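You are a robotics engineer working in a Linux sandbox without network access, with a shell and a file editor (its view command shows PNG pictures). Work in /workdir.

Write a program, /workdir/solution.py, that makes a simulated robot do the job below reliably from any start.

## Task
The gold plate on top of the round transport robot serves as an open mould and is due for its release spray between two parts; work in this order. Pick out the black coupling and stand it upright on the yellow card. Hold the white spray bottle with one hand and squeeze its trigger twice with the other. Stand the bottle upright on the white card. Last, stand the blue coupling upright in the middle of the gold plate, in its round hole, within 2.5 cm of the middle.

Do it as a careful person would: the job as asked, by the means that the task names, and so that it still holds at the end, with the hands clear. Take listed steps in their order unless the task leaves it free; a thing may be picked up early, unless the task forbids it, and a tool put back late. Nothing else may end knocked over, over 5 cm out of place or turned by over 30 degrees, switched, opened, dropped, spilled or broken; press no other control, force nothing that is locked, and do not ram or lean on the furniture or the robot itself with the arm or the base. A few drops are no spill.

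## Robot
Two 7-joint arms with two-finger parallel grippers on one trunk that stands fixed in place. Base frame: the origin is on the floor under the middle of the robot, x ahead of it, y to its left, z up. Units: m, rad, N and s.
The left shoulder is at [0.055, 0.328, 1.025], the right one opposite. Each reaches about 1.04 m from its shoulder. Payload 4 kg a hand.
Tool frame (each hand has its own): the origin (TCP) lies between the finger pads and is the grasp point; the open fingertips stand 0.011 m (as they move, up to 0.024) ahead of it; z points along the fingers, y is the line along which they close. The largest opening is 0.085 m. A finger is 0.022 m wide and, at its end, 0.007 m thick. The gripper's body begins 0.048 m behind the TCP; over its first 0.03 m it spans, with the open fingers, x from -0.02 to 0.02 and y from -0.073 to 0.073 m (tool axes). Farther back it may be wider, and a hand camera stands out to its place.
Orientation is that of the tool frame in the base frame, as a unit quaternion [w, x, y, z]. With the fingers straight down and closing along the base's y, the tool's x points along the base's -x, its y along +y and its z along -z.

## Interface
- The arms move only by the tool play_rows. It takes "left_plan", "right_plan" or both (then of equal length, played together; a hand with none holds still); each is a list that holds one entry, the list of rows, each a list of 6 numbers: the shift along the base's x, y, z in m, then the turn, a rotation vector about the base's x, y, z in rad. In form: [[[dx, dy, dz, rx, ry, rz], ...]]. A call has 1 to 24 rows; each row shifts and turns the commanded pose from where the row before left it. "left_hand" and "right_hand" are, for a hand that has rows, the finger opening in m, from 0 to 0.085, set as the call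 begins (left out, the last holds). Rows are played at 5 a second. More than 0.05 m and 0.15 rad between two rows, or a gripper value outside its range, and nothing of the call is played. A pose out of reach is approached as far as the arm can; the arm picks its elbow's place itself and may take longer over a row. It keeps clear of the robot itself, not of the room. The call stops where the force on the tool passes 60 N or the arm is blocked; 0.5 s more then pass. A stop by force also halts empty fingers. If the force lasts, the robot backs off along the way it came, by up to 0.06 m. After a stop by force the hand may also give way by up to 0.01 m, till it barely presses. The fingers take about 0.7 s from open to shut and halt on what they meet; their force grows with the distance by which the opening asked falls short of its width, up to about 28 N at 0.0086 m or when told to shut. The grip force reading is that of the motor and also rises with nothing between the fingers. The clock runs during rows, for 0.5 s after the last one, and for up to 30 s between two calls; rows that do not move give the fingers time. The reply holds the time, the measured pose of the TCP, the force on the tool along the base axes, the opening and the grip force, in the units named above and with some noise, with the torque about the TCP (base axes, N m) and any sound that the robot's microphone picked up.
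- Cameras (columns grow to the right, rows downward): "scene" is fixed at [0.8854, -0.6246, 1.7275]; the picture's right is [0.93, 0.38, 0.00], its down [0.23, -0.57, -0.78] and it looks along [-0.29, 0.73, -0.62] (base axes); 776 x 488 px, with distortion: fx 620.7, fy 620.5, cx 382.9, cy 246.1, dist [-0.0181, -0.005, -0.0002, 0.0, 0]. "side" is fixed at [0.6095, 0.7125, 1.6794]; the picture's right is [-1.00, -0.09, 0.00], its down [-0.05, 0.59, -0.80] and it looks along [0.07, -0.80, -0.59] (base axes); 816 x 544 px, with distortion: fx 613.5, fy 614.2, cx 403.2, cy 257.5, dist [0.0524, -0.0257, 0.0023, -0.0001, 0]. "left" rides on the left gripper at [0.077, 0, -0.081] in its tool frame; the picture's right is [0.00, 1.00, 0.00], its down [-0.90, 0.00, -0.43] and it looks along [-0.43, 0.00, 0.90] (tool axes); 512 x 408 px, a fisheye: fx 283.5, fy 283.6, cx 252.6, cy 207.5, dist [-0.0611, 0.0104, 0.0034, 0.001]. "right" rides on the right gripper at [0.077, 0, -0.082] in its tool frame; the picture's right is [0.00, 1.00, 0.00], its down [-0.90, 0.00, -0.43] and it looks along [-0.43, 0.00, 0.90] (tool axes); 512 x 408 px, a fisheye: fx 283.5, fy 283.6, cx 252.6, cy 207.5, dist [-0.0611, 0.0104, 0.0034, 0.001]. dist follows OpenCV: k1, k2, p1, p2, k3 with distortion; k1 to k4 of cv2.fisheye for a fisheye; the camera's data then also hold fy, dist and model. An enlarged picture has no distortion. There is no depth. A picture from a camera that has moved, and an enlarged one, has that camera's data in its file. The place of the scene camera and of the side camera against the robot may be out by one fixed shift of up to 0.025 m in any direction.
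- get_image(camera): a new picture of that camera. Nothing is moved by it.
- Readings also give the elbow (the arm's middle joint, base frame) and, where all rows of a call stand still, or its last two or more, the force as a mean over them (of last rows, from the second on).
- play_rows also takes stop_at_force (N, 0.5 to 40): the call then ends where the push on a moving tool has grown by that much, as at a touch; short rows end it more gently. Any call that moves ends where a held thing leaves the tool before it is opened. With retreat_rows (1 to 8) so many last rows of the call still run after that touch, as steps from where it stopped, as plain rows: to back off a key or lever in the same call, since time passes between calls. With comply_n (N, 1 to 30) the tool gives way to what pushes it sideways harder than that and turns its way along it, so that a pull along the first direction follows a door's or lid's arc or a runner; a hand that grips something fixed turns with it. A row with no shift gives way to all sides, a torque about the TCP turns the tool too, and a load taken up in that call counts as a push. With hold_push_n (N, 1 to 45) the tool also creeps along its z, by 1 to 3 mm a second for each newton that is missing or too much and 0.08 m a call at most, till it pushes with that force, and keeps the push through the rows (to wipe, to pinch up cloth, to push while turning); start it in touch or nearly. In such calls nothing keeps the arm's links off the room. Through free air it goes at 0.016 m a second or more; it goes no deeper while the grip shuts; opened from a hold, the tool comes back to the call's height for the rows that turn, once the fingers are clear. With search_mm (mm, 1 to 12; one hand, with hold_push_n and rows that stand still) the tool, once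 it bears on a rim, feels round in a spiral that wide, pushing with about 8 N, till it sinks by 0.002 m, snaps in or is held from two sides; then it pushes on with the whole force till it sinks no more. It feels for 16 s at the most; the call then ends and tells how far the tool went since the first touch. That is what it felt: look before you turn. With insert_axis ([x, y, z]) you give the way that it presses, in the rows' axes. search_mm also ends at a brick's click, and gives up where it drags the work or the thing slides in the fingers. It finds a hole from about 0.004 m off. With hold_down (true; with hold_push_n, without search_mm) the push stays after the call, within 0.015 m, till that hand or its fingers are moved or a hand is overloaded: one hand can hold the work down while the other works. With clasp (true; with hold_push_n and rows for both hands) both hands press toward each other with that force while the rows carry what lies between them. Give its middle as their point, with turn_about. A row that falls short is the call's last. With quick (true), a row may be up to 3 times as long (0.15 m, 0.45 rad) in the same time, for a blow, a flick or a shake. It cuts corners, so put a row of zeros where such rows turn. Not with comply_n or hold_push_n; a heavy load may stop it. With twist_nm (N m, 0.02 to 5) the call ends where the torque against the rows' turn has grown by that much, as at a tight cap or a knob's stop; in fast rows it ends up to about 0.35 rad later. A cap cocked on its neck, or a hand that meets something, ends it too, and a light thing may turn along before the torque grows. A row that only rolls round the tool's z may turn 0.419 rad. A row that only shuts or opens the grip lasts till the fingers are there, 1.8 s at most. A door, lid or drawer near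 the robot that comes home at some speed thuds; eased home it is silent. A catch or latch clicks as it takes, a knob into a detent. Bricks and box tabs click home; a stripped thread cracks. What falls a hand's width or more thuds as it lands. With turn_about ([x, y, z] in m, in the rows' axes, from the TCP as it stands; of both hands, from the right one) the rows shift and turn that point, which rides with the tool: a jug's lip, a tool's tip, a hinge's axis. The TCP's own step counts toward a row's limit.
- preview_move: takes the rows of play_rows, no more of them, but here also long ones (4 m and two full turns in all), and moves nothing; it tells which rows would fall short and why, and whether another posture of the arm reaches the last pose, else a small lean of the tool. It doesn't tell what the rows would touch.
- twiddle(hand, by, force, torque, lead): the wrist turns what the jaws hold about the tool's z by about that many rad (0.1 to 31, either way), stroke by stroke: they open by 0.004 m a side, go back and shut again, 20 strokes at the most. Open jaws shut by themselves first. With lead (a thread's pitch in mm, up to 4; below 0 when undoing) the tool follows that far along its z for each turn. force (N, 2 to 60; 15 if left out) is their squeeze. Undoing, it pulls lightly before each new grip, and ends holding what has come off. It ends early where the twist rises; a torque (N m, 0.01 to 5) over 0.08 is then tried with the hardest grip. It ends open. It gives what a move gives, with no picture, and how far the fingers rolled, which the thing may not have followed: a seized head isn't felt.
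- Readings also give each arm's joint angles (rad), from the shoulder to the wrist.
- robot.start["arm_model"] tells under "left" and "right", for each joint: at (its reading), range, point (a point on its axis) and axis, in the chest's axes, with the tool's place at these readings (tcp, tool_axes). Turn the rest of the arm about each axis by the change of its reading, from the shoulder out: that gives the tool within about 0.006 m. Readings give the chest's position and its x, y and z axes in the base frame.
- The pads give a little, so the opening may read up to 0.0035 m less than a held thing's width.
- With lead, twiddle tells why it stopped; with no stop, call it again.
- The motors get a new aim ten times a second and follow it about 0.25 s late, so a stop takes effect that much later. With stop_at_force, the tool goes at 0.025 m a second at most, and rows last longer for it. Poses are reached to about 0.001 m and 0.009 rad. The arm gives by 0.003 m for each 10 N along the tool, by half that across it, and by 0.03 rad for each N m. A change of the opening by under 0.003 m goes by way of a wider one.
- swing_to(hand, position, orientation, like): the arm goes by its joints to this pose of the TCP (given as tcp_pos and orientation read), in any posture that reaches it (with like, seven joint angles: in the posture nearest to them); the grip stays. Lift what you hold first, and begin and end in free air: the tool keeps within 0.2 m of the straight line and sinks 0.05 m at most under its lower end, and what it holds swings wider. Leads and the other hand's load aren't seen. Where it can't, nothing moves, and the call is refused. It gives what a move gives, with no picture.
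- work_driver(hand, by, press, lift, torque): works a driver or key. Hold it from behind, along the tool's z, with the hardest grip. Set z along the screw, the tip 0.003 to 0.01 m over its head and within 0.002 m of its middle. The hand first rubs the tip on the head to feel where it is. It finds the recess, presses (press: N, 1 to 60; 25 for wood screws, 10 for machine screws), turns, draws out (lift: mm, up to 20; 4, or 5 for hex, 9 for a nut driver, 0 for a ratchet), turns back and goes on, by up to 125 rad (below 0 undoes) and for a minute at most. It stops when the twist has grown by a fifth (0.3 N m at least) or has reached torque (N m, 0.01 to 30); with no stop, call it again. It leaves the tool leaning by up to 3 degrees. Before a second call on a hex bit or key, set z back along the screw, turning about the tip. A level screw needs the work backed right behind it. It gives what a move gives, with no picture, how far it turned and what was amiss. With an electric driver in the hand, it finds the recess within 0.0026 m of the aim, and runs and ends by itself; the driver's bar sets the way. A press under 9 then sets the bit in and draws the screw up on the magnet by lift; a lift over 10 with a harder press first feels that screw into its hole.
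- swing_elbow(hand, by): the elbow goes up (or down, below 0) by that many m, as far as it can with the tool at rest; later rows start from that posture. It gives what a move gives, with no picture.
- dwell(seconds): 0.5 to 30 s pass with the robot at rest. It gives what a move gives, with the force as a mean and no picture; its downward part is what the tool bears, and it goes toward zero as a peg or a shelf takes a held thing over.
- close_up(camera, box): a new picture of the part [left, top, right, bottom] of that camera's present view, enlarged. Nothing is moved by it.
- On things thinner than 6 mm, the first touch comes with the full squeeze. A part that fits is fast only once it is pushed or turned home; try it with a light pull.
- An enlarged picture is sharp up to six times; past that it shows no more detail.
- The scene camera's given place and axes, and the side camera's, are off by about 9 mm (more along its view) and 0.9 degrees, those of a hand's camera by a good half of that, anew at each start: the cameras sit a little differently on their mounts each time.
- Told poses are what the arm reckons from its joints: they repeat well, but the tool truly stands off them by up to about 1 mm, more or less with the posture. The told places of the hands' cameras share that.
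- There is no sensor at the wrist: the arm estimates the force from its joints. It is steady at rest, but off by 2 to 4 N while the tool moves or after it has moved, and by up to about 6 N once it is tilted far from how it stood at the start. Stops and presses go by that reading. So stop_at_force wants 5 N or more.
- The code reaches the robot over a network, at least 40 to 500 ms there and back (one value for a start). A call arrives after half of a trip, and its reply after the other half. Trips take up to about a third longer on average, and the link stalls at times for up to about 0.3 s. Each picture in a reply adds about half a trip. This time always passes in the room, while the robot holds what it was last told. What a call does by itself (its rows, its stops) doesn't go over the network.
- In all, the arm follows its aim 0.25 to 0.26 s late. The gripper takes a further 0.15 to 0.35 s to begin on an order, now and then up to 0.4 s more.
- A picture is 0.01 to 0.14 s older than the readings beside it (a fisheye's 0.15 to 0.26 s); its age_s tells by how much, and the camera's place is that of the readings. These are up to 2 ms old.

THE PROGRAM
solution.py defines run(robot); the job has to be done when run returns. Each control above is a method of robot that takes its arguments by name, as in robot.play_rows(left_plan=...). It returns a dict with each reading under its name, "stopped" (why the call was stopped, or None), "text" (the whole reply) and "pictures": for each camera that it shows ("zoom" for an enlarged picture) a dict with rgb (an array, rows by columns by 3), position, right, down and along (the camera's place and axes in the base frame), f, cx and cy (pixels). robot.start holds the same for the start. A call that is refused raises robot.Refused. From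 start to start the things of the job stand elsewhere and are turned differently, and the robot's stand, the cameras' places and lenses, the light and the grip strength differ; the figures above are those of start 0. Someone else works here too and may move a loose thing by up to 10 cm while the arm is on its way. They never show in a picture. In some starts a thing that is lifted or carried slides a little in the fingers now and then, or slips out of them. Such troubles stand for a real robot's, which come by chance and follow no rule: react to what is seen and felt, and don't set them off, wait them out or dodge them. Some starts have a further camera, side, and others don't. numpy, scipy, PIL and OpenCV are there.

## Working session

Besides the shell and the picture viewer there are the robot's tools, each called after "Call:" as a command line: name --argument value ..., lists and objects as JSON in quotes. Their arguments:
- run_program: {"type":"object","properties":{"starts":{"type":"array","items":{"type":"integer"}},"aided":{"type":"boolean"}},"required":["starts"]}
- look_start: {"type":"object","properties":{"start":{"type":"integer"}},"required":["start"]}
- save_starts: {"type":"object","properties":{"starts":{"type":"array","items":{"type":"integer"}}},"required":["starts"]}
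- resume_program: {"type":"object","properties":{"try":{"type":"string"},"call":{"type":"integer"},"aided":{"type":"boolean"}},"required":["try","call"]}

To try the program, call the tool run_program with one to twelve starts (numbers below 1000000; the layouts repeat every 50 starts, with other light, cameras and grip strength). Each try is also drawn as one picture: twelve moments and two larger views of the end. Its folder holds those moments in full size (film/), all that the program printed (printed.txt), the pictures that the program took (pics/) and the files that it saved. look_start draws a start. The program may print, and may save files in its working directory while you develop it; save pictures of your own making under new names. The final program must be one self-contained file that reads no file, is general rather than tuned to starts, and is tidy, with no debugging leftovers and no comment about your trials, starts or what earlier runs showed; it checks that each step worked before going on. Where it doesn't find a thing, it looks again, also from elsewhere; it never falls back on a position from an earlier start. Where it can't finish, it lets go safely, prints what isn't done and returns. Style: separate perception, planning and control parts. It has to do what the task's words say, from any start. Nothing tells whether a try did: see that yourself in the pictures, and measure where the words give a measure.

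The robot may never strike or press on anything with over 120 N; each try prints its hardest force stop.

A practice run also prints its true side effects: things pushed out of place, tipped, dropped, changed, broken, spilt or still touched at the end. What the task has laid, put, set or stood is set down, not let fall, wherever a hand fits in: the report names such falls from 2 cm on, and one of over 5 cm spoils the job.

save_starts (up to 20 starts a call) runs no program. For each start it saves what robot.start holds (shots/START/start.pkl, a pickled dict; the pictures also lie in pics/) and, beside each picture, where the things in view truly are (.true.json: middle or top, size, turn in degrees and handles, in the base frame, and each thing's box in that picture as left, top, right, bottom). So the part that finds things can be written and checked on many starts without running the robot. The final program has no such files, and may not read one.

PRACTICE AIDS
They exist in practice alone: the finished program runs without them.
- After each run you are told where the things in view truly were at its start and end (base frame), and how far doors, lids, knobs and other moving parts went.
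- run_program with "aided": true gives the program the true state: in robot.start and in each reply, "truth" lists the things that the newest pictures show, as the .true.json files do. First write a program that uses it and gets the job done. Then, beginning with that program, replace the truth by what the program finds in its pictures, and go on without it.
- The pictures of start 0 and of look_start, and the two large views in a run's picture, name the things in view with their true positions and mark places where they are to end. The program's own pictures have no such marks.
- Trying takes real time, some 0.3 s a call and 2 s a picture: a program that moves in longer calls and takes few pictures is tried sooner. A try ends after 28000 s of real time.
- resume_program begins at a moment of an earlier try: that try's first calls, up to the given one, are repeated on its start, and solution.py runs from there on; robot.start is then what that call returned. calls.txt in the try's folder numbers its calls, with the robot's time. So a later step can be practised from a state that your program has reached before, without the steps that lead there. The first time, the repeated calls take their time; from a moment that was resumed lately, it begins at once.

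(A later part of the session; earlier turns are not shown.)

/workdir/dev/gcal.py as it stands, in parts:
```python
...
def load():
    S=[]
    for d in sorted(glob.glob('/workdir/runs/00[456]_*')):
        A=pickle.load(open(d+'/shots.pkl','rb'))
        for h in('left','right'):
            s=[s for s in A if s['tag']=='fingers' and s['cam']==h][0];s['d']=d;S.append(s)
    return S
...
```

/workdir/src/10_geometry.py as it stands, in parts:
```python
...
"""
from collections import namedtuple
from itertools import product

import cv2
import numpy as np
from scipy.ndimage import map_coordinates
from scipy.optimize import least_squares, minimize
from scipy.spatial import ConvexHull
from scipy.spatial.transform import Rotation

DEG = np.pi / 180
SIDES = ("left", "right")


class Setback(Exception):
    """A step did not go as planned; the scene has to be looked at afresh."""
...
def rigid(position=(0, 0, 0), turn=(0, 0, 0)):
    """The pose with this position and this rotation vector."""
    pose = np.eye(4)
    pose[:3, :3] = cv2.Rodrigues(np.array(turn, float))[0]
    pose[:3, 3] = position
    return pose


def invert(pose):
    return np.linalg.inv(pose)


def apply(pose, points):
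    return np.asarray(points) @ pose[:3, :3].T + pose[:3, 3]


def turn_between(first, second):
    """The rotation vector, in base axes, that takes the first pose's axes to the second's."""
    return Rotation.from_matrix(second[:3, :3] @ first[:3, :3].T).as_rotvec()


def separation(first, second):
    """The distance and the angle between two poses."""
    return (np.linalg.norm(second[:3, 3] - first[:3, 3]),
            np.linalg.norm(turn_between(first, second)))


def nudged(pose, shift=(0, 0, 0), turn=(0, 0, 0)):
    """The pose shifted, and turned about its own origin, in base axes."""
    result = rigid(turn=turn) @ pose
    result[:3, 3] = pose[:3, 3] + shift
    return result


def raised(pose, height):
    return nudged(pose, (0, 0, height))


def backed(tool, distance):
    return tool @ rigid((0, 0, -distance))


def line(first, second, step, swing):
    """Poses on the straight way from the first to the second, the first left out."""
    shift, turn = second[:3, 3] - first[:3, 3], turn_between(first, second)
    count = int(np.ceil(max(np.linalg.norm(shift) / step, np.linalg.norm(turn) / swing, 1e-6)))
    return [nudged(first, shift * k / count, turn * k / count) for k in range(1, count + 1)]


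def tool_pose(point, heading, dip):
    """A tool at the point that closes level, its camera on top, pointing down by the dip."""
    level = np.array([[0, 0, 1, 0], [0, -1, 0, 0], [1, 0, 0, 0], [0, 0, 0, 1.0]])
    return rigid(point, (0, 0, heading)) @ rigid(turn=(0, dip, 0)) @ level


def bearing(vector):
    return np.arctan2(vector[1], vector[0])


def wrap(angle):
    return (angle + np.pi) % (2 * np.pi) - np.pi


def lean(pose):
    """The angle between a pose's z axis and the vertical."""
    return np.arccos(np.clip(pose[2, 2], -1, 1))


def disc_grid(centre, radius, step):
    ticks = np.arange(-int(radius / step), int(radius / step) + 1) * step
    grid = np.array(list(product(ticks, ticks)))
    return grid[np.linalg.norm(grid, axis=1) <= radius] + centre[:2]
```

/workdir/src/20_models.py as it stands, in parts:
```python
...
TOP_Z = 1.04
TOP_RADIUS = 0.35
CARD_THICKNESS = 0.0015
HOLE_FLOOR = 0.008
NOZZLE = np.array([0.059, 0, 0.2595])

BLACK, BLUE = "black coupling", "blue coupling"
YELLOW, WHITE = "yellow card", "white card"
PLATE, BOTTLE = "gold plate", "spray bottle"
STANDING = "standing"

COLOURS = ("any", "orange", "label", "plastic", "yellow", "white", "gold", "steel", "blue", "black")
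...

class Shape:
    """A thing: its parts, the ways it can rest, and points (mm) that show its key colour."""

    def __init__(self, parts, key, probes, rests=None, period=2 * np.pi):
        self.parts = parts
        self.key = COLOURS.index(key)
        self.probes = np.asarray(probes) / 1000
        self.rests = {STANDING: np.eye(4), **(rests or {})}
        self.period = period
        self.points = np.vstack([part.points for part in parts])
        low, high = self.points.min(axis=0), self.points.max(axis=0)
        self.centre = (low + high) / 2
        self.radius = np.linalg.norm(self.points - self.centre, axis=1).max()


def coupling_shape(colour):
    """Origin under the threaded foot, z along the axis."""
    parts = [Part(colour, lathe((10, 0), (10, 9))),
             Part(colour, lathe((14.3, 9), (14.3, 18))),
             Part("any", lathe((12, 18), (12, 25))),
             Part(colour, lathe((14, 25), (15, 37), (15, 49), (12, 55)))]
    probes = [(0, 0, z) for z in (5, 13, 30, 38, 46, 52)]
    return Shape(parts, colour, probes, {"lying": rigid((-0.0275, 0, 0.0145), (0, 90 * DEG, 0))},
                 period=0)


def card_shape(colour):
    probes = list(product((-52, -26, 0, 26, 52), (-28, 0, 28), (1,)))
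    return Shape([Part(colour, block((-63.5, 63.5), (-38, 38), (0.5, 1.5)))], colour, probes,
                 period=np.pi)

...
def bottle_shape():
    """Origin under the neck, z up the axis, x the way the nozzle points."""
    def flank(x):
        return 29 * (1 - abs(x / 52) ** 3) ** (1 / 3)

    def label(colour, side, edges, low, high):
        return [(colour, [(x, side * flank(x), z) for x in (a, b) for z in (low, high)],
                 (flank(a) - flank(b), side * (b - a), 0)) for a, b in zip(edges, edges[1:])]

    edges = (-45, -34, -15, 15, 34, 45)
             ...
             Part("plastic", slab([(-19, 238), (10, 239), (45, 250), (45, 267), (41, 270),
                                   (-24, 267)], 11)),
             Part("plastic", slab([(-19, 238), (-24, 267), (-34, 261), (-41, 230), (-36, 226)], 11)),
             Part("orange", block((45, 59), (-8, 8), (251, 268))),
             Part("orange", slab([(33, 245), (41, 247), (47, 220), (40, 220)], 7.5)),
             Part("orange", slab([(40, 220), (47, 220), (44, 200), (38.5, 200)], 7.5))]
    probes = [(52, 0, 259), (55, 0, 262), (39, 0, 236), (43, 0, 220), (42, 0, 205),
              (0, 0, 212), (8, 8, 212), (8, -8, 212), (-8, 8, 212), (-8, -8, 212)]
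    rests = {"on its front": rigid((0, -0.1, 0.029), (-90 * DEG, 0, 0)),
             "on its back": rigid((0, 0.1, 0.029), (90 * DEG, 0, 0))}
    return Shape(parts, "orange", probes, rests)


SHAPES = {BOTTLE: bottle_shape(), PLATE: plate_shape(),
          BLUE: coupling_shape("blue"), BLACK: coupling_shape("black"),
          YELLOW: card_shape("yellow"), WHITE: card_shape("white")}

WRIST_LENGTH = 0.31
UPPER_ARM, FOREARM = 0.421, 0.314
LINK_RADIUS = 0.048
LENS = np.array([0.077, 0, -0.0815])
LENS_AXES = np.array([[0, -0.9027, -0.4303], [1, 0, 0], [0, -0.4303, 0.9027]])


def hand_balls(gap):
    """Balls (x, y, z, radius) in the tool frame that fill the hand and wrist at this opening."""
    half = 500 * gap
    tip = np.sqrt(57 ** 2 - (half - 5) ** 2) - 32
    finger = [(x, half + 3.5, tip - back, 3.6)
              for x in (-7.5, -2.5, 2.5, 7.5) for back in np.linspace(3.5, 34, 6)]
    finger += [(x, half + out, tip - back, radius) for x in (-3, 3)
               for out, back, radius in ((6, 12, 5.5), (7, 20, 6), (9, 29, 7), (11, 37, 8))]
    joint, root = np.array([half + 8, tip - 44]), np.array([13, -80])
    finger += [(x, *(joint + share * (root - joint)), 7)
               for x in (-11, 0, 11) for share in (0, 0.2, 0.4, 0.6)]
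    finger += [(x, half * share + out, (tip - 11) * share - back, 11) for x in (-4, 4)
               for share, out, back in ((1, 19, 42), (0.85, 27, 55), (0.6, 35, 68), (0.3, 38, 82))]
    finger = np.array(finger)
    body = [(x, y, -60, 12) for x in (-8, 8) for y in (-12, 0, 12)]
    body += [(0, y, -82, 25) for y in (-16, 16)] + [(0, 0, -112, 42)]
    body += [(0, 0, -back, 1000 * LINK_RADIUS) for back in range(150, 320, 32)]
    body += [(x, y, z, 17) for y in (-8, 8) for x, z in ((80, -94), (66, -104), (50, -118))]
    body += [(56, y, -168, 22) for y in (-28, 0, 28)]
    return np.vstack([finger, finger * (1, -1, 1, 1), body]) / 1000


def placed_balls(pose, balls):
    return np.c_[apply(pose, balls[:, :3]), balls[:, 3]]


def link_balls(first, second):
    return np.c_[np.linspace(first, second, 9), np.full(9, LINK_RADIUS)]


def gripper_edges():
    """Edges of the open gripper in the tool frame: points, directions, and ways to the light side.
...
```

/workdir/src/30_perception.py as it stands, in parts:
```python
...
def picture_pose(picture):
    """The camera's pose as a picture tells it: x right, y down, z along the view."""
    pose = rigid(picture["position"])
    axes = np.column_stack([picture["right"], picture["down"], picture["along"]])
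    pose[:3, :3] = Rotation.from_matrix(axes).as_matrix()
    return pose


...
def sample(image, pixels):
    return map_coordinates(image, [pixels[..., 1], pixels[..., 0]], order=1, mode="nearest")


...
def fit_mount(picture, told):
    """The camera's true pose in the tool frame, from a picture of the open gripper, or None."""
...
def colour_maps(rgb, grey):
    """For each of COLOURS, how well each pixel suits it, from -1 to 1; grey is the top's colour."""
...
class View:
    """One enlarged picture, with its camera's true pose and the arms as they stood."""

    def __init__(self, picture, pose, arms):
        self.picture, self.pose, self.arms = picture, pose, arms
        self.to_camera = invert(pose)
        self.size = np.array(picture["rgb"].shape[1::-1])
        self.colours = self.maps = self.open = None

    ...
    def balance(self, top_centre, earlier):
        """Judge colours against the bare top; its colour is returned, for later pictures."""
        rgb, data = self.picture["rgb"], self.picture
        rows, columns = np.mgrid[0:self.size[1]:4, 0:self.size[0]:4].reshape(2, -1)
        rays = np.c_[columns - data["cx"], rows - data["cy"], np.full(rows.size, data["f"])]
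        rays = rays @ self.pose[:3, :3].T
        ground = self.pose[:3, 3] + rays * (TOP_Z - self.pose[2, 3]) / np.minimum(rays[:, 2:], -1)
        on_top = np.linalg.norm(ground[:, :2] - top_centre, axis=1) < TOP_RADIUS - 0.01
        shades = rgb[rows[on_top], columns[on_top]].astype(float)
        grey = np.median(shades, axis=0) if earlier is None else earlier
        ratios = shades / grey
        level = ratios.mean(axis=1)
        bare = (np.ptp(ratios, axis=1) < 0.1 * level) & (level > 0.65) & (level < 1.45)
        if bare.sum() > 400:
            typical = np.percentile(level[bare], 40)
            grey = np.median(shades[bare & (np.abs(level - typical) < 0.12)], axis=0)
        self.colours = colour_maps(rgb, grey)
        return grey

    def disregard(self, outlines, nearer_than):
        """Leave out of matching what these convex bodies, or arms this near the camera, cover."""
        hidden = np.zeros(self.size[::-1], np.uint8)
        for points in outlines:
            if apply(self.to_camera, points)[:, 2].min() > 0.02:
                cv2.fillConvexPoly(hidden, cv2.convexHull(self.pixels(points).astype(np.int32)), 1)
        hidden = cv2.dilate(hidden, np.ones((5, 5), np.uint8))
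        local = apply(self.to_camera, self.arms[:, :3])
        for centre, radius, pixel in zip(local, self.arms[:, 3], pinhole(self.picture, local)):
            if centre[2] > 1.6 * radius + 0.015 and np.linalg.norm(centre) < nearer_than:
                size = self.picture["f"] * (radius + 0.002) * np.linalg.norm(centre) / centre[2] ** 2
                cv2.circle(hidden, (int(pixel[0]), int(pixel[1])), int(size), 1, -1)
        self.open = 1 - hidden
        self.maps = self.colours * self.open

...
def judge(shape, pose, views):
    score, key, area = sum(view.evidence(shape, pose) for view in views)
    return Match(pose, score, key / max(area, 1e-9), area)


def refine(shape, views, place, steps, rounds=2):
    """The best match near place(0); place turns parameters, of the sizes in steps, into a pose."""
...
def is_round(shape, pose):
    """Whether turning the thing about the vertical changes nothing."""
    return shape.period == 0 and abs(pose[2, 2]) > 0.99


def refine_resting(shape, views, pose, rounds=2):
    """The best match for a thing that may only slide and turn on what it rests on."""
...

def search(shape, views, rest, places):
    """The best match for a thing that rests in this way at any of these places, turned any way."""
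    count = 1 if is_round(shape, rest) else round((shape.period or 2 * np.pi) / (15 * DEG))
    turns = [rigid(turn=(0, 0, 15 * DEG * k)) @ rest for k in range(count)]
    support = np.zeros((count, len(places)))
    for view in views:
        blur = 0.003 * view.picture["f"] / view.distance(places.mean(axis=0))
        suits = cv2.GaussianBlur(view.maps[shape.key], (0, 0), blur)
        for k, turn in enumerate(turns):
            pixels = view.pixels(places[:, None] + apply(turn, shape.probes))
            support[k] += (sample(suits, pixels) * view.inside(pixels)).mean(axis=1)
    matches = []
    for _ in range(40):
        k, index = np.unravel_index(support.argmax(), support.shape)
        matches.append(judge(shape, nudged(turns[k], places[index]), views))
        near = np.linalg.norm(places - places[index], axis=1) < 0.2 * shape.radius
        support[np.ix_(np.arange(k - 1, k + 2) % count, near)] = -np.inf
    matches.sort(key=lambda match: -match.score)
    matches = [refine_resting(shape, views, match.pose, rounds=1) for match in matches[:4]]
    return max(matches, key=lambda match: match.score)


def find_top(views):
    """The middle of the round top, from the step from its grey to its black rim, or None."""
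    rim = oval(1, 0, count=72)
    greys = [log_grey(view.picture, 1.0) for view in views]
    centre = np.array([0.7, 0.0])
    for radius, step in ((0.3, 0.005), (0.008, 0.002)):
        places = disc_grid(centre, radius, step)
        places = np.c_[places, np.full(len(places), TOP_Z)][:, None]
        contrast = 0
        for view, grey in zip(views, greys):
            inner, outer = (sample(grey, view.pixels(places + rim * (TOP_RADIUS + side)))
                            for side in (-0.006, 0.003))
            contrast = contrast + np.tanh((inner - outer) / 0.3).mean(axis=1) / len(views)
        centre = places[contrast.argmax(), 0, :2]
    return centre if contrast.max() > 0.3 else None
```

```bash
cd /workdir && cat dev/exp4.py dev/exp5.py dev/exp3.py; cat dev/mont.py; ls runs; ls runs/012_start0 2>/dev/null; python3 -c "
import json
d=json.load(open('shots/0/pics/000_scene.true.json'))
print(json.dumps(d)[:3500])"
```

```text
def run(robot):
    x=X(robot);x.home();h='right';mv=lambda M,**k:x.mv(h,M,**k)
    def up(B): return rigid((*B[:2,3],1.04),(0,0,bearing(B[:3,0])))
    def put(target):
        for d in (.03,.01):
            B1,G1=x.inhand(h,'over');P=target@G1;mv(raised(P,d))
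        mv(raised(P,-.006),step=.003,stop_at_force=6);x.b.grip(h,.055);mv(backed(x.T(h),.08),step=.02)
    B0=up(bottle_truth(x.truth())[0]);B1=rigid((.55,-.15,1.04),(0,0,-50*DEG))
    G=B0@tool_pose((0,0,.19),45*DEG,0);mv(raised(backed(G,.1),.05),gap=.055);mv(backed(G,.08));mv(G,step=.015);x.b.grip(h,0.);mv(raised(G,.03));put(B1)
    for i,(z,zp,dp) in enumerate(((.190,.214,10),(.187,.211,10),(.183,.208,10),(.196,.2195,10))):
        B=up(bottle_truth(x.truth())[0]);print('neck',z,zp,dp)
        G=B@tool_pose((0,-.002,z),90*DEG,0)
        mv(backed(G,.08),gap=.054);mv(G,step=.015,stop_at_force=8);x.inhand(h,'open');x.b.shot(h,'hold');x.b.grip(h,0.);x.inhand(h,'shut')
        mv(raised(G,.03),step=.015);_,H=x.inhand(h,'lift')
        if abs(H[1,3])>.012: put(B1);continue
        S=rigid((.42,.0,1.08),(0,0,0))@H;mv(S,step=.02);x.inhand(h,'carry')
        mv(nudged(S,(0,0,-.01),(0,42*DEG,0)),turn=.06);B,_=x.inhand(h,'tilt');x.b.shot(h,'tilt')
        K=B@tool_pose((.017,.007,zp),-90*DEG,dp*DEG)
        x.mv('left',backed(K,.12),gap=.072);x.b.shot('left','side');x.mv('left',backed(K,.05));x.mv('left',K,step=.01,stop_at_force=10);l=x.b.last
        print(l['stopped'],separation(x.T('left'),K),l['left_force'],l['left_joint angles'],l['right_joint angles']);x.b.shot('left','at')
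        for gap,dx in((.064,-.002),(.042,-.006),(.07,0),(.064,-.002),(.042,-.006),(.07,0)):
            x.mv('left',nudged(K,B[:3,0]*dx),gap=gap);t1=x.b.last['text'];x.b.grip('left',gap);l=x.b.last
            print(' ask',gap,'gap',l['left_finger_gap'],'f',l['left_gripper_force'],l['left_force'],(t1+l['text']).count('click'),l['stopped'],end='');x.inhand(h,'')
            if gap==.042: x.b.shot('left','shut');x.b.save()
        x.mv('left',backed(K,.14),step=.02);_,H=x.inhand(h,'free');assert abs(H[1,3])<.03;mv(S,turn=.06);put(B1)
    x.b.save()
def run(robot):
    x=X(robot);x.home();h='right';mv=lambda M,**k:x.mv(h,M,**k)
    def up(B): return rigid((*B[:2,3],1.04),(0,0,bearing(B[:3,0])))
    def put(target):
        for d in (.03,.01):
            B1,G1=x.inhand(h,'over');P=target@G1;mv(raised(P,d))
        mv(raised(P,-.006),step=.003,stop_at_force=6);x.b.grip(h,.044);mv(backed(x.T(h),.08),step=.02)
    B0=up(bottle_truth(x.truth())[0]);B1=rigid((.62,-.2,1.04),(0,0,-50*DEG))
    G=B0@tool_pose((0,0,.19),45*DEG,0);mv(raised(backed(G,.1),.05),gap=.055);mv(backed(G,.08));mv(G,step=.015);x.b.grip(h,0.);mv(raised(G,.03));put(B1)
    for i,(z,dy) in enumerate(((.191,-.004),(.197,-.008))):
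        B=up(bottle_truth(x.truth())[0]);print('neck',z)
        G=B@tool_pose((0,dy,z),90*DEG,0)
        mv(backed(G,.08),gap=.043);mv(G,step=.015,stop_at_force=8);x.inhand(h,'open');x.b.grip(h,0.)
        mv(raised(G,.03),step=.015);_,H=x.inhand(h,'lift')
        if abs(H[1,3])>.014: put(B1);continue
        S=rigid((.42,.0,1.08),(0,0,0))@H;mv(S,step=.02)
        mv(nudged(S,(0,0,-.01),(0,38*DEG,0)),turn=.06);B,_=x.inhand(h,'tilt')
        F=B@tool_pose((.0495,.006,.209),-115*DEG,0);K=F@rigid((0,.0425,-.001))
        x.mv('left',backed(K,.12),gap=.085);x.b.shot('left','side');x.mv('left',backed(K,.05));x.mv('left',K,step=.01,stop_at_force=10);l=x.b.last
        print(l['stopped'],separation(x.T('left'),K),l['left_force']);x.b.shot('left','at')
        for dx in (.006,.012,.016,.02,.024,.028,0,.022,0):
            x.mv('left',nudged(K,-B[:3,0]*dx),step=.004);l=x.b.last
            print(' dx',dx,'push %.1f'%(np.array(l['left_force'])@B[:3,0]),l['text'].count('click'),l['stopped'],end='');x.inhand(h,'')
            if dx==.024: x.b.shot('left','shut');x.b.shot('right','shut');x.b.save()
        x.mv('left',backed(K,.14),step=.02);_,H=x.inhand(h,'free');assert abs(H[1,3])<.03;mv(S,turn=.06);put(B1)
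    print('\n'*40)
def run(robot):
    x=X(robot);x.home();h='right';mv=lambda M,**k:x.mv(h,M,**k)
    def up(B): return rigid((*B[:2,3],1.04),(0,0,bearing(B[:3,0])))
    def put(target):
        for d in (.03,.01):
            B1,G1=x.inhand(h,'over');P=target@G1;mv(raised(P,d))
        mv(raised(P,-.006),step=.003,stop_at_force=6)
    B0=up(bottle_truth(x.truth())[0])
    # pinch
    G=B0@tool_pose((-.005,0,.09),0,0);mv(raised(backed(G,.12),.08));mv(backed(G,.07),gap=.085);mv(G,step=.015);x.b.grip(h,0.)
    mv(raised(G,.02));B,_=x.inhand(h,'lift')
    for i,z in enumerate((.198,.208,.219)):
        pinch=rigid((.015,0,z))@np.array([[0,-1,0,0],[0,0,-1,0],[1,0,0,0],[0,0,0,1.]])
        if i==0: x.mv('left',backed(B@pinch,.15));x.b.shot('left','side')
        print('pinch z',z)
        x.mv('left',B@pinch,step=.015,gap=.075,stop_at_force=10);print(x.b.last['stopped'],separation(x.T('left'),B@pinch));x.b.shot('left','at')
        for gap,dx in((.06,0),(.055,-.002),(.05,-.004),(.045,-.006),(.04,-.007),(.0,-.007),(.075,0)):
            x.mv('left',B@rigid((dx,0,0))@pinch,gap=gap);t1=x.b.last['text'];x.b.grip('left',gap);l=x.b.last
            print(' ask',gap,'gap',l['left_finger_gap'],'f',l['left_gripper_force'],l['left_force'],[k for k in l if k not in robot.start],[s for s in (t1+l['text']).split('\n') if 'sound' in s or 'hear' in s or 'micro' in s],end='');x.inhand(h,'')
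            if gap==0: x.b.shot('left','shut');x.b.shot('scene','shut')
    x.mv('left',backed(B@pinch,.15),gap=.085,step=.02);x.mv('left',x.hub['left'])
    put(B0);x.b.grip(h,.085);mv(backed(x.T(h),.07),step=.02)
    for i,(dl,z) in enumerate(((0,.19),(0,.194),(0,.19),(0,.194),(45,.19),(45,.19),(45,.194),(45,.194))):
        B=up(bottle_truth(x.truth())[0]);print('neck',dl,z)
        G=B@tool_pose((0,0,z),dl*DEG,0)
        mv(backed(G,.08),gap=.05);mv(G,step=.015);x.b.grip(h,0.);x.inhand(h,'shut')
        U=raised(G,.06);mv(U,step=.015);x.inhand(h,'lift')
        mv(nudged(U,(-.05,.03,0)),step=.015);x.inhand(h,'carry')
        mv(U@rigid(turn=(0,0,35*DEG)),turn=.06);x.inhand(h,'roll35')
        mv(U,turn=.06);put(B0);x.b.grip(h,.05);mv(backed(x.T(h),.08),step=.02)
    mv(x.hub[h]);h='left'
    def blue(tag):
        t=[t for t in x.truth() if t['name']==BLUE][0];T=x.T(h);l=x.b.last
        print('  %-6s'%tag,((np.array(t['centre'])-T[:3,3])*1e3).round(0),'tilt',t['tilt'],'foot',t['foot_top_z'][0],'gap',l[h+'_finger_gap'],l[h+'_gripper_force'],l['stopped']);return t
    for i in range(10):
        t=blue('start')
        if t['tilt']>5: break
        G=tool_pose((*t['centre'][:2],1.04+(.049 if i%2 else .04)),-10*DEG,50*DEG)
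        mv(raised(G,.06),gap=.06);mv(G,step=.015);x.b.grip(h,0.);mv(raised(G,.06),step=.015);blue('lift')
        mv(nudged(G,(-.12,0,.06)),step=.02);blue('carry');mv(raised(G,.06),step=.02);mv(raised(G,.02));blue('over')
        mv(raised(G,-.004),step=.003,stop_at_force=6);x.b.grip(h,.06);mv(raised(G,.06))
    x.b.save()
import sys,cv2,numpy as np
def mont(ims,cols,w,out='/workdir/dev/a.png',labels=None):
    h=max(int(i.shape[0]*w/i.shape[1]) for i in ims); tiles=[]
    for k,i in enumerate(ims):
        t=np.zeros((h,w,3),np.uint8); r=cv2.resize(i,(w,int(i.shape[0]*w/i.shape[1])),interpolation=cv2.INTER_AREA if w<i.shape[1] else cv2.INTER_CUBIC); t[:r.shape[0]]=r
        if labels: cv2.putText(t,str(labels[k]),(4,16),0,.55,(0,0,255),2)
        tiles.append(t)
    while len(tiles)%cols: tiles.append(np.zeros((h,w,3),np.uint8))
    cv2.imwrite(out,np.vstack([np.hstack(tiles[i:i+cols]) for i in range(0,len(tiles),cols)]))
if __name__=='__main__':
    fs=sys.argv[3:]
    mont([cv2.imread(f) for f in fs],int(sys.argv[1]),int(sys.argv[2]),labels=[f.split('/')[-1][:-4] for f in fs])
003_start8
004_start8
005_start22
005_start38
005_start8
006_start0
006_start1
006_start10
006_start11
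006_start13
006_start2
006_start3
006_start4
006_start5
006_start6
006_start7
006_start9
007_start23
008_start27
009_start27
010_start27
011_start27
012_start127
012_start177
012_start77
{"time_s": 0.0, "things": [{"name": "black coupling", "centre": [0.764, 0.097, 1.075], "size": [0.03, 0.031, 0.055], "yaw": 0.0, "tilt": 0, "foot_top_z": [1.048, 1.103], "box": [460, 273, 483, 307]}, {"name": "index card", "centre": [0.48, 0.15, 1.041], "size": [0.127, 0.076, 0.002], "yaw": -48.0, "tilt": 0, "foot_top_z": [1.04, 1.042], "box": [289, 222, 351, 273]}, {"name": "spray bottle", "centre": [0.955, -0.002, 1.175], "size": [0.111, 0.058, 0.27], "yaw": 68.0, "tilt": 0, "foot_top_z": [1.04, 1.31], "box": [558, 221, 656, 415]}, {"name": "spray bottle trigger", "centre": [0.941, -0.036, 1.265], "handles": [[0.939, -0.043, 1.26]], "moves": "turns", "axis": [0.93, -0.37, 0.0], "pivot": [0.943, -0.032, 1.288], "now": -0.0, "shut_open": [0.0, 20.0], "box": [600, 267, 624, 299]}, {"name": "index card", "centre": [0.57, -0.173, 1.041], "size": [0.127, 0.076, 0.002], "yaw": 174.0, "tilt": 0, "foot_top_z": [1.04, 1.042], "box": [219, 364, 330, 441]}, {"name": "blue coupling", "centre": [0.567, 0.028, 1.067], "size": [0.03, 0.031, 0.055], "yaw": -88.0, "tilt": 0, "foot_top_z": [1.04, 1.095], "box": [324, 273, 345, 309]}, {"name": "large tool plate", "centre": [0.755, 0.1, 1.07], "size": [0.227, 0.18, 0.061], "yaw": -20.0, "tilt": 0, "foot_top_z": [1.04, 1.101], "box": [403, 254, 541, 353]}, {"name": "load booking button", "centre": [0.437, 0.326, 0.835], "handles": [[0.434, 0.329, 0.835]], "moves": "slides", "axis": [0.66, -0.75, 0.0], "now": -0.0, "shut_open": [0.0, 0.004]}, {"name": "transport robot power switch", "centre": [0.488, 0.377, 0.835], "handles": [[0.484, 0.382, 0.835]], "moves":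 "turns", "axis": [0.66, -0.75, 0.0], "pivot": [0.496, 0.368, 0.835], "now": 90.0, "shut_open": [0.0, 90.0]}]}
```

View /workdir/start0/pics/000_scene.png

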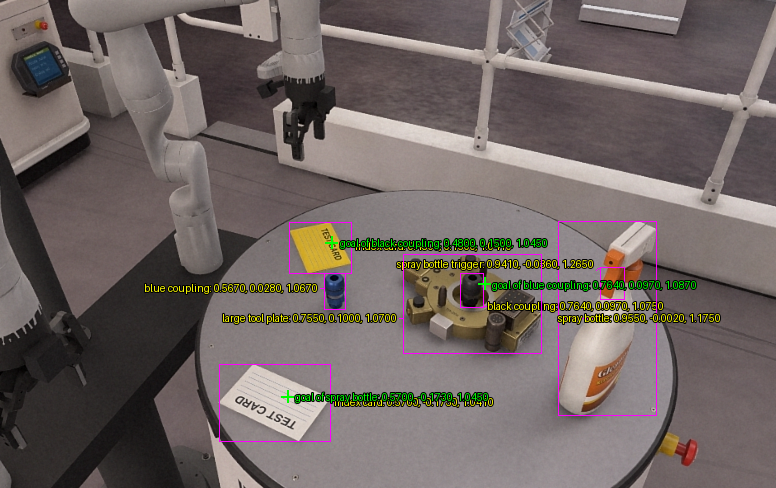

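```bash
cd /workdir && python3 -c "
import pickle,numpy as np
s=pickle.load(open('shots/0/start.pkl','rb'))
print([k for k in s]);m=s['arm_model']['left'];print(m['range']);print(np.round(m['point'],3))
print({k:v for k,v in s['pictures']['left'].items() if k!='rgb'})
"; tail -32 solution.py; cat runs/012_start77/calls.txt | head -12; cat runs/012_start77/printed.txt | head -40
```

```text
['stopped', 'text', 'time', 'left_tcp_pos', 'left_orientation', 'left_force', 'left_ft_torque', 'left_finger_gap', 'left_gripper_force', 'left_joint angles', 'left_elbow', 'right_tcp_pos', 'right_orientation', 'right_force', 'right_ft_torque', 'right_finger_gap', 'right_gripper_force', 'right_joint angles', 'right_elbow', 'chest position', 'chest axes', 'pictures', 'arm_model']
[[-3.05433, 3.05433], [-2.19911, 2.19911], [-3.05433, 3.05433], [0.03491, 2.53073], [-3.05433, 3.05433], [-2.04204, 2.04204], [-3.05433, 3.05433]]
[[ 0.06   0.33  -0.128]
 [ 0.055  0.328  0.   ]
 [ 0.071  0.26   0.198]
 [ 0.096  0.189  0.395]
 [ 0.281  0.284  0.407]
 [ 0.374  0.335  0.414]
 [ 0.374  0.335  0.247]]
{'position': array([0.2968, 0.3363, 1.2113]), 'right': array([1.3e-03, 1.0e+00, 1.0e-04]), 'down': array([ 0.9029, -0.0012,  0.4299]), 'along': array([ 4.298e-01, -4.000e-04, -9.029e-01]), 'f': 283.5, 'cx': 252.6, 'cy': 207.5, 'fy': 283.6, 'dist': array([-0.0611,  0.0104,  0.0034,  0.001 ]), 'model': 'fisheye', 'age_s': 0.195}
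    def T(s,h): p,R=s.b.pose(h);M=np.eye(4);M[:3,3]=p;M[:3,:3]=R;return M
    def mv(s,h,M,**k): s.b.move(h,M[:3,3],M[:3,:3],**k)
    def truth(s): return s.r.get_image(camera='scene')['truth']
    def inhand(s,h,tag):
        B,now=bottle_truth(s.truth());G=invert(B)@s.T(h);l=s.b.last
        print('  %-8s tcp in bottle %s dip %.1f yaw %.1f roll %.1f gap %.4f f %.0f F %s tilt %.1f trig %s'%(tag,(G[:3,3]*1e3).round(0),-np.arctan2(G[2,2],G[0,2])/DEG,np.arcsin(G[1,2])/DEG,np.arcsin(G[2,1])/DEG,l[h+'_finger_gap'],l[h+'_gripper_force'],l[h+'_force'],lean(B)/DEG,now));return B,G
def run(robot):
    x=X(robot);x.home();h='right';mv=lambda M,**k:x.mv(h,M,**k)
    def up(B): return rigid((*B[:2,3],1.04),(0,0,bearing(B[:3,0])))
    def put(target):
        for d in (.03,.01):
            B1,G1=x.inhand(h,'over');P=target@G1;mv(raised(P,d))
        mv(raised(P,-.006),step=.003,stop_at_force=6);x.b.grip(h,.044);mv(backed(x.T(h),.08),step=.02)
    B0=up(bottle_truth(x.truth())[0]);B1=rigid((.62,-.2,1.04),(0,0,-50*DEG))
    G=B0@tool_pose((0,0,.19),45*DEG,0);mv(raised(backed(G,.1),.05),gap=.055);mv(backed(G,.08));mv(G,step=.015);x.b.grip(h,0.);mv(raised(G,.03));put(B1)
    for i,(z,dy) in enumerate(((.191,-.004),(.197,-.008))):
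        B=up(bottle_truth(x.truth())[0]);print('neck',z)
        G=B@tool_pose((0,dy,z),90*DEG,0)
        mv(backed(G,.08),gap=.043);mv(G,step=.015,stop_at_force=8);x.inhand(h,'open');x.b.grip(h,0.)
        mv(raised(G,.03),step=.015);_,H=x.inhand(h,'lift')
        if abs(H[1,3])>.014: put(B1);continue
        S=rigid((.42,.0,1.08),(0,0,0))@H;mv(S,step=.02)
        mv(nudged(S,(0,0,-.01),(0,38*DEG,0)),turn=.06);B,_=x.inhand(h,'tilt')
        F=B@tool_pose((.0495,.006,.209),-115*DEG,0);K=F@rigid((0,.0425,-.001))
        x.mv('left',backed(K,.12),gap=.085);x.b.shot('left','side');x.mv('left',backed(K,.05));x.mv('left',K,step=.01,stop_at_force=10);l=x.b.last
        print(l['stopped'],separation(x.T('left'),K),l['left_force']);x.b.shot('left','at')
        for dx in (.006,.012,.016,.02,.024,.028,0,.022,0):
            x.mv('left',nudged(K,-B[:3,0]*dx),step=.004);l=x.b.last
            print(' dx',dx,'push %.1f'%(np.array(l['left_force'])@B[:3,0]),l['text'].count('click'),l['stopped'],end='');x.inhand(h,'')
            if dx==.024: x.b.shot('left','shut');x.b.shot('right','shut');x.b.save()
        x.mv('left',backed(K,.14),step=.02);_,H=x.inhand(h,'free');assert abs(H[1,3])<.03;mv(S,turn=.06);put(B1)
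    print('\n'*40)
1 11.1 s swing_to
2 22.7 s swing_to
3 23.1 s get_image
4 26.6 s play_rows
5 27.8 s play_rows
6 29.9 s play_rows
7 31.9 s play_rows
8 33.6 s play_rows
9 33.9 s get_image
10 42.6 s play_rows
11 42.9 s get_image
12 44.1 s play_rows
like [-0.1473 -0.288   0.4989  1.2195 -0.7741  1.7361  0.9504] 4.676165688930834e-08
like [-0.1491 -0.2872  0.4993  1.2196 -0.7752  1.7368  0.9518] 4.583518990507395e-08
  over     tcp in bottle [  1.   1. 190.] dip -0.1 yaw 45.0 roll -0.8 gap 0.0300 f 28 F [3.9, -4.4, -2.6] tilt 0.8 trig -0.0
  over     tcp in bottle [  1.  -0. 190.] dip -0.1 yaw 45.3 roll -0.8 gap 0.0300 f 28 F [5.2, -0.1, -1.5] tilt 0.3 trig -0.0
neck 0.191
  open     tcp in bottle [  0.  -4. 191.] dip -26.2 yaw 89.7 roll -0.1 gap 0.0432 f 0 F [4.7, -3.1, 7.1] tilt 0.2 trig -0.0
  lift     tcp in bottle [  2.  -5. 191.] dip 8.4 yaw 89.4 roll -0.2 gap 0.0304 f 28 F [4.5, -2.3, -3.0] tilt 0.2 trig -0.0
  tilt     tcp in bottle [  1.  -4. 191.] dip -35.9 yaw 89.2 roll -2.6 gap 0.0304 f 28 F [4.4, -4.9, -3.5] tilt 35.0 trig -0.0
None (np.float64(0.000994273397898817), np.float64(0.004257062222551137)) [-3.5, 0.3, 1.0]
 dx 0.006 push 2.6 0 None           tcp in bottle [  2.  -4. 192.] dip 14.2 yaw 89.2 roll -3.3 gap 0.0304 f 28 F [0.6, -5.1, -0.6] tilt 34.6 trig -0.0
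 dx 0.012 push 6.1 0 None           tcp in bottle [  1.  -4. 192.] dip 25.0 yaw 89.4 roll -4.0 gap 0.0304 f 28 F [-2.7, -5.1, 2.3] tilt 33.5 trig 7.9
 dx 0.016 push 8.1 1 None           tcp in bottle [  2.  -4. 192.] dip 16.4 yaw 89.4 roll -4.2 gap 0.0304 f 28 F [-3.6, -5.3, 7.0] tilt 32.9 trig 14.4
 dx 0.02 push 9.2 0 None           tcp in bottle [  2.  -4. 192.] dip 31.8 yaw 89.3 roll -4.1 gap 0.0307 f 28 F [-4.8, -7.6, 8.3] tilt 32.9 trig 20.0
 dx 0.024 push 14.0 0 None           tcp in bottle [  2.  -4. 192.] dip 100.2 yaw 89.2 roll -5.1 gap 0.0307 f 28 F [-7.7, -5.6, 10.1] tilt 31.5 trig 20.0
 dx 0.028 push 18.5 0 None           tcp in bottle [  1.  -4. 191.] dip 109.2 yaw 88.3 roll -6.4 gap 0.0317 f 28 F [-11.7, -4.7, 12.2] tilt 30.1 trig 20.0
 dx 0 push 4.6 0 None           tcp in bottle [  2.  -4. 192.] dip 125.5 yaw 86.7 roll -6.8 gap 0.0317 f 28 F [-2.1, -6.1, 3.0] tilt 30.9 trig 5.6
 dx 0.022 push 10.0 0 None           tcp in bottle [  2.  -4. 192.] dip 124.2 yaw 86.9 roll -6.4 gap 0.0317 f 28 F [-4.4, -2.9, 4.4] tilt 30.8 trig 19.1
 dx 0 push 0.5 0 None           tcp in bottle [  1.  -4. 191.] dip 127.8 yaw 87.9 roll -6.8 gap 0.0317 f 28 F [-1.2, -3.8, -0.1] tilt 31.2 trig 0.7
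  free     tcp in bottle [  1.  -4. 192.] dip -43.5 yaw 79.6 roll -4.9 gap 0.0304 f 28 F [6.3, -5.1, -1.0] tilt 33.9 trig -0.0
  over     tcp in bottle [  1.  -4. 193.] dip -43.3 yaw 79.7 roll -3.9 gap 0.0300 f 28 F [5.1, -5.4, -4.6] tilt 7.9 trig -0.0
  over     tcp in bottle [  2.  -4. 191.] dip -41.9 yaw 79.6 roll -3.4 gap 0.0300 f 28 F [5.9, -1.2, -1.1] tilt 0.3 trig -0.0
neck 0.197
  open     tcp in bottle [  0.  -8. 197.] dip -157.7 yaw 89.9 roll -0.2 gap 0.0436 f 0 F [4.3, -3.2, 6.0] tilt 0.2 trig -0.0
  lift     tcp in bottle [  1.  -8. 197.] dip 64.4 yaw 89.9 roll -0.2 gap 0.0297 f 28 F [5.2, -2.8, -2.6] tilt 0.2 trig -0.0
  tilt     tcp in bottle [  1.  -8. 196.] dip -6.8 yaw 89.9 roll -1.1 gap 0.0297 f 28 F [4.8, -5.5, -3.3] tilt 37.0 trig -0.0
None (np.float64(0.0011032045247580085), np.float64(0.006622148277344437)) [-3.5, 1.0, 1.5]
 dx 0.006 push 3.2 0 None           tcp in bottle [  1.  -8. 197.] dip -28.0 yaw 89.8 roll -1.4 gap 0.0297 f 28 F [0.0, -5.9, 0.4] tilt 36.7 trig -0.0
 dx 0.012 push 6.5 0 None           tcp in bottle [  1.  -8. 197.] dip 10.3 yaw 89.6 roll -1.4 gap 0.0297 f 28 F [-2.2, -7.7, 3.4] tilt 36.4 trig 8.9
 dx 0.016 push 9.7 1 None           tcp in bottle [  1.  -8. 197.] dip 169.7 yaw 89.4 roll -3.3 gap 0.0300 f 28 F [-5.8, -7.8, 5.8] tilt 34.2 trig 11.3
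 dx 0.02 push 13.3 0 None           tcp in bottle [  1.  -8. 196.] dip 160.7 yaw 89.1 roll -3.2 gap 0.0300 f 28 F [-8.0, -8.4, 7.9] tilt 34.2 trig 11.3
 dx 0.024 push 19.8 0 None           tcp in bottle [  1.  -7. 196.] dip 165.3 yaw 89.1 roll -3.9 gap 0.0300 f 28 F [-11.8, -10.9, 11.6] tilt 33.2 trig 11.2
 dx 0.028 push 20.4 0 None           tcp in bottle [  1.  -8. 197.] dip 157.7 yaw 88.9 roll -4.1 gap 0.0300 f 28 F [-14.2, -13.3, 12.6] tilt 32.9 trig 11.2
 dx 0 push 7.1 0 None           tcp in bottle [  2.  -8. 197.] dip 146.2 yaw 88.5 roll -3.7 gap 0.0300 f 28 F [-4.6, -12.6, 4.2] tilt 34.2 trig 11.0
 dx 0.022 push 15.7 0 None           tcp in bottle [  2.  -8. 196.] dip 153.1 yaw 88.5 roll -4.1 gap 0.0300 f 28 F [-10.5, -8.1, 8.1] tilt 33.2 trig 11.0
 dx 0 push 2.2 0 None           tcp in bottle [  2.  -8. 197.] dip 140.3 yaw 88.6 roll -4.0 gap 0.0300 f 28 F [-3.3, -6.3, 0.7] tilt 34.2 trig 6.5
  free     tcp in bottle [  2.  -8. 196.] dip 139.2 yaw 89.3 roll -4.3 gap 0.0300 f 28 F [3.0, -4.2, -3.4] tilt 34.2 trig -0.0
  over     tcp in bottle [  2.  -8. 197.] dip 146.8 yaw 89.1 roll -3.6 gap 0.0300 f 28 F [5.2, -4.2, -4.4] tilt 3.1 trig -0.0
  over     tcp in bottle [  2.  -7. 197.] dip 95.0 yaw 89.3 roll -3.2 gap 0.0300 f 28 F [4.5, -2.5, -1.3] tilt 0.2 trig -0.0
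```

View /workdir/start0/pics/000_side.png

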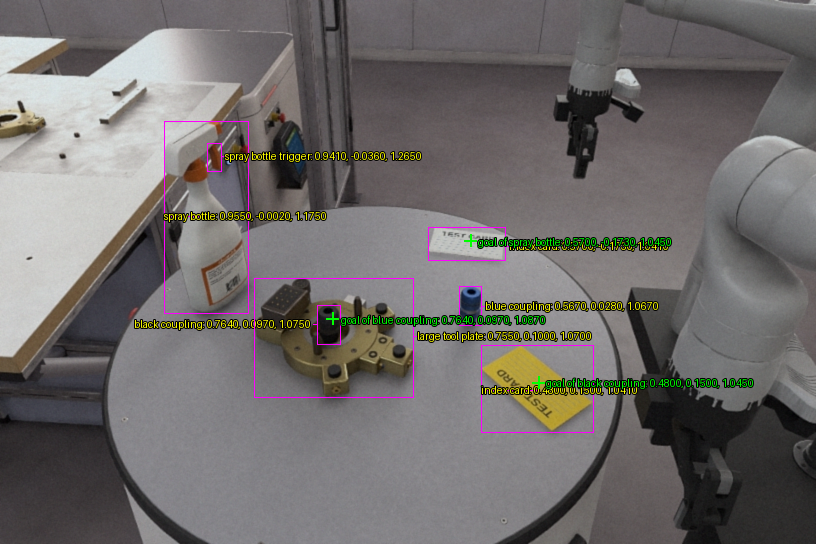

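```bash
cd /workdir && cp solution.py dev/exp5_full.py && python3 - <<'EOF'
import re
p='src/10_geometry.py';s=open(p).read()
s=s.replace("""from collections import namedtuple
from itertools import product
""","""from collections import namedtuple
from contextlib import suppress
from functools import lru_cache
from itertools import product
""")
s=s.replace("""from scipy.spatial import ConvexHull
""","""from scipy.sparse.csgraph import dijkstra
from scipy.spatial import ConvexHull
from scipy.spatial.distance import cdist
""")
s=s.replace('''SIDES = ("left", "right")
''','''SIDES = ("left", "right")
OTHER = {"left": "right", "right": "left"}
LEFTWARD = {"left": 1, "right": -1}
''')
s=s.replace('''def nudged(pose''','''def close_to(first, second, distance, angle):
    return bool(np.all(np.less(separation(first, second), (distance, angle))))


def nudged(pose''')
s=s.replace('''def wrap(angle):
    return (angle + np.pi) % (2 * np.pi) - np.pi
''','''def angle_between(first, second):
    """The angle between two vectors, or between the rows of two arrays."""
    return np.arctan2(np.linalg.norm(np.cross(first, second), axis=-1),
                      np.sum(first * second, axis=-1))
''')
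open(p,'w').write(s)

p='src/20_models.py';s=open(p).read()
s=s.replace('''HOLE_FLOOR = 0.008
NOZZLE = np.array([0.059, 0, 0.2595])
''','''PLATE_HEIGHT = 0.028
HOLE_FLOOR = 0.008
HOLE_RADIUS = 0.028
NOZZLE = np.array([0.059, 0, 0.2595])
TRIGGER_PIVOT = np.array([0.036, 0, 0.248])
BOTTLE_HEAD = np.array([0.008, 0, 0.22])
''')
s=s.replace('''STANDING = "standing"
''','''COUPLINGS, CARDS = (BLACK, BLUE), (YELLOW, WHITE)
LYING = rigid((-0.0275, 0, 0.0145), (0, 90 * DEG, 0))
''')
a=s.index('class Shape:');b=s.index('def coupling_shape')
s=s[:a]+'''class Shape:
    """A thing: its parts, its key colour, points (mm) that show this colour, and the turn about
    its z axis after which it looks the same (0 for a round one)."""

    def __init__(self, parts, key, probes, period=2 * np.pi):
        self.parts = parts
        self.key = COLOURS.index(key)
        self.probes = np.asarray(probes) / 1000
        self.period = period
        self.points = np.vstack([part.points for part in parts])
        low, high = self.points.min(axis=0), self.points.max(axis=0)
        self.centre = (low + high) / 2
        self.radius = np.linalg.norm(self.points - self.centre, axis=1).max()
        inner = self.centre + 0.018 * np.array(list(product(range(-7, 8), repeat=3)))
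        depth = -np.min([part.distance(inner) for part in parts], axis=0)
        self.balls = np.vstack([np.c_[self.points, np.zeros(len(self.points))],
                                np.c_[inner, depth][depth > 0.005]])

    def distance(self, pose, balls, ample=0.06):
        """Each ball's distance from the thing at this pose, counted up to what is ample."""
        centres = apply(invert(pose), balls[:, :3])
        near = np.linalg.norm(centres - self.centre, axis=1) - balls[:, 3] < self.radius + ample
        result = np.full(len(balls), ample)
        if near.any():
            distances = np.min([part.distance(centres[near]) for part in self.parts], axis=0)
            result[near] = np.minimum(distances - balls[near, 3], ample)
        return result


'''+s[b:]
s=s.replace('''    return Shape(parts, colour, probes, {"lying": rigid((-0.0275, 0, 0.0145), (0, 90 * DEG, 0))},
                 period=0)''','''    return Shape(parts, colour, probes, period=0)''')
s=s.replace('''    rests = {"on its front": rigid((0, -0.1, 0.029), (-90 * DEG, 0, 0)),
             "on its back": rigid((0, 0.1, 0.029), (90 * DEG, 0, 0))}
    return Shape(parts, "orange", probes, rests)''','''    return Shape(parts, "orange", probes)''')
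s=s.replace('''"""Origin under the neck, z up the axis, x the way the nozzle points."""''','''"""Origin under the neck, z up the axis, x along the nozzle; the trigger's parts come last."""''')
s=s.replace('''WRIST_LENGTH = 0.31
''','''TRIGGER = Shape(SHAPES[BOTTLE].parts[-2:], "orange", [])
BOTTLE_BUT_TRIGGER = Shape(SHAPES[BOTTLE].parts[:-2], "orange", [])

SHOULDERS = {side: np.array([0.055, 0.328 * LEFTWARD[side], 1.025]) for side in SIDES}
TRUNK_RADIUS = 0.09
FULL_OPENING = 0.085
WRIST_LENGTH = 0.31
''')
s=s.replace('''

TRIGGER = Shape''','''
TRIGGER = Shape''')
s=s.replace('''LENS = np.array([0.077, 0, -0.0815])
LENS_AXES = np.array([[0, -0.9027, -0.4303], [1, 0, 0], [0, -0.4303, 0.9027]])
''','''CAMERA_MOUNT = rigid((0.077, 0, -0.0815), (0, -25.49 * DEG, 0)) @ rigid(turn=(0, 0, 90 * DEG))
''')
s=s.replace('''def hand_balls(gap):''','''@lru_cache(maxsize=None)
def hand_balls(gap):''')
s=s.replace('''def link_balls(first, second):
    return np.c_[np.linspace(first, second, 9), np.full(9, LINK_RADIUS)]
''','''def link_balls(first, second):
    """Balls that fill a link of the arm; given arrays of ends, one set for each pair."""
    centres = np.linspace(first, second, 9, axis=-2)
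    return np.concatenate([centres, np.full_like(centres[..., :1], LINK_RADIUS)], axis=-1)
''')
open(p,'w').write(s)

p='src/30_perception.py';s=open(p).read()
s=s.replace('''        self.colours = colour_maps(rgb, grey)
        return grey
''','''        self.colours = colour_maps(rgb, grey)
        backdrop = on_top.reshape(rgb[::4, ::4, 0].shape).astype(np.float32)
        self.colours[COLOURS.index("black")] *= cv2.resize(backdrop, rgb.shape[1::-1])
        return grey
''')
a=s.index('def search(');b=s.index('def find_top')
s=s[:a]+'''def best_of(matches):
    return max(matches, key=lambda match: match.score)


def search(shape, views, places, rest=np.eye(4)):
    """The best match for a thing that rests in this way at any of these places, turned any way."""
    count = 1 if is_round(shape, rest) else round((shape.period or 2 * np.pi) / (15 * DEG))
    turns = [rigid(turn=(0, 0, 15 * DEG * k)) @ rest for k in range(count)]
    support = np.zeros((count, len(places)))
    for view in views:
        blur = 0.003 * view.picture["f"] / view.distance(places.mean(axis=0))
        suits = cv2.GaussianBlur(view.maps[shape.key], (0, 0), blur)
        for k, turn in enumerate(turns):
            pixels = view.pixels(places[:, None] + apply(turn, shape.probes))
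            support[k] += (sample(suits, pixels) * view.inside(pixels)).mean(axis=1)
    matches = []
    for _ in range(40):
        k, index = np.unravel_index(support.argmax(), support.shape)
        matches.append(judge(shape, nudged(turns[k], places[index]), views))
        near = np.linalg.norm(places - places[index], axis=1) < 0.2 * shape.radius
        support[np.ix_(np.arange(k - 1, k + 2) % count, near)] = -np.inf
    matches.sort(key=lambda match: -match.score)
    return best_of(refine_resting(shape, views, match.pose, rounds=1) for match in matches[:4])


def search_slanted(shape, views, middle):
    """The best match for a round thing at any slant, with its middle near this point."""
    def refine_free(pose, rounds):
        pivot = pose @ rigid(shape.centre)
        return refine(shape, views, lambda x: nudged(pivot, x[:3]) @ rigid(turn=(*x[3:], 0))
                      @ rigid(-shape.centre), (0.005, 0.005, 0.005, 0.25, 0.25), rounds)

    matches = [judge(shape, rigid(middle, (0, 0, yaw * DEG)) @ rigid(turn=(0, slant * DEG, 0))
                     @ rigid(-shape.centre), views)
               for slant, yaw in product((25, 55, 85), range(0, 360, 30))]
    matches.sort(key=lambda match: -match.score)
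    pose = best_of(refine_free(match.pose, 1) for match in matches[:4]).pose
    reverse = pose @ rigid(2 * shape.centre, (np.pi, 0, 0))
    return best_of(refine_free(start, 2) for start in (pose, reverse))


def refine_held(shape, views, tool, in_hand):
    """The best match for a thing between the pads, which may have slid and turned there."""
    if shape.period == 0:
        return refine(shape, views, lambda x: tool @ rigid((x[0], 0, x[1]), (0, x[2], 0)) @ in_hand,
                      (0.003, 0.003, 0.15))
    return refine(shape, views, lambda x: tool @ rigid((x[0], 0, x[1]), x[2:]) @ in_hand,
                  (0.003, 0.003, 0.06, 0.05, 0.05))


def trigger_angle(views, bottle):
    """How far the trigger of the bottle at this pose is pulled."""
    def support(angle):
        pose = bottle @ rigid(TRIGGER_PIVOT, (0, angle, 0)) @ rigid(-TRIGGER_PIVOT)
        return judge(TRIGGER, pose, views).score

    return max(np.arange(-4, 26) * DEG, key=support)


'''+s[b:].rstrip()+'\n'
open(p,'w').write(s)
EOF
cat > src/35_scene.py <<'EOF'
class Eyes:
    """The two hand cameras."""

    GRIPPER_BOX = [80, 235, 430, 408]
    WIDE_BOX = [96, 20, 416, 290]

    def __init__(self, robot, arms):
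        self.robot, self.arms = robot, arms
        self.corrections = {}

    def picture(self, side, box):
        try:
            return self.robot.close_up(camera=side, box=box)["pictures"]["zoom"]
        except self.robot.Refused as refusal:
            raise Setback(f"no picture: {refusal}") from refusal

    def calibrate(self, side):
        """Find how the camera sits on its hand, unless that is known; the gripper must be open."""
        if side not in self.corrections and self.arms.gap(side) > FULL_OPENING - 0.001:
            picture = self.picture(side, self.GRIPPER_BOX)
            told = CAMERA_MOUNT.copy()
            told[:3, 3] = apply(invert(self.arms.tool(side)), picture["position"])
            mount = fit_mount(picture, told)
            if mount is not None:
                self.corrections[side] = invert(told) @ mount

    def view(self, side, box):
        picture = self.picture(side, box)
        pose = picture_pose(picture) @ self.corrections.get(side, np.eye(4))
        return View(side, picture, pose, np.vstack([self.arms.balls(arm) for arm in SIDES]))

    def box_round(self, side, centre, radius):
        """The part of the camera's own picture that shows this ball, or None."""
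        lens = self.robot.start["pictures"][side]
        size = np.array(lens["rgb"].shape[1::-1])
        local = apply(invert(self.arms.tool(side) @ CAMERA_MOUNT), centre)
        off_axis, way = np.arctan2(np.hypot(*local[:2]), local[2]), bearing(local)
        out = lens["f"] * off_axis * (1 + lens["dist"][0] * off_axis ** 2)
        pixel = out * np.array([np.cos(way), np.sin(way)]) + (lens["cx"], lens["cy"])
        if off_axis > 1 or (pixel < 10).any() or (pixel > size - 10).any():
            return None
        half = np.clip(lens["f"] * radius / np.linalg.norm(local), 43, 170)
        middle = np.clip(pixel, half, size - half)
        return np.r_[middle - half, middle + half].astype(int).tolist()

    def views(self, wide_sides, centre=None, radius=0.1):
        """Wide views from these hands, and enlarged ones of a ball from all that can see it."""
        boxes = [(side, self.WIDE_BOX) for side in wide_sides]
        if centre is not None:
            boxes += [(side, self.box_round(side, centre, radius)) for side in SIDES]
        return [self.view(side, box) for side, box in boxes if box is not None]


class Scene:
    """Where the things are. A missing thing keeps the pose at which it was last seen."""

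    LEAST_SEEN = {BOTTLE: 2e-4, PLATE: 20e-4, BLUE: 1.5e-4, BLACK: 1.5e-4, YELLOW: 8e-4, WHITE: 8e-4}
    GOOD, PLAUSIBLE = 0.4, -0.1

    def __init__(self, arms):
        self.arms = arms
        self.top = None
        self.greys = {}
        self.resting = {}
        self.held = {}
        self.missing = set(SHAPES)

    def holder(self, name):
        return self.held[name][0] if name in self.held else None

    def load(self, side):
        return next((name for name in self.held if self.holder(name) == side), None)

    def poses(self):
        carried = {name: self.arms.tool(side) @ in_hand for name, (side, in_hand) in self.held.items()}
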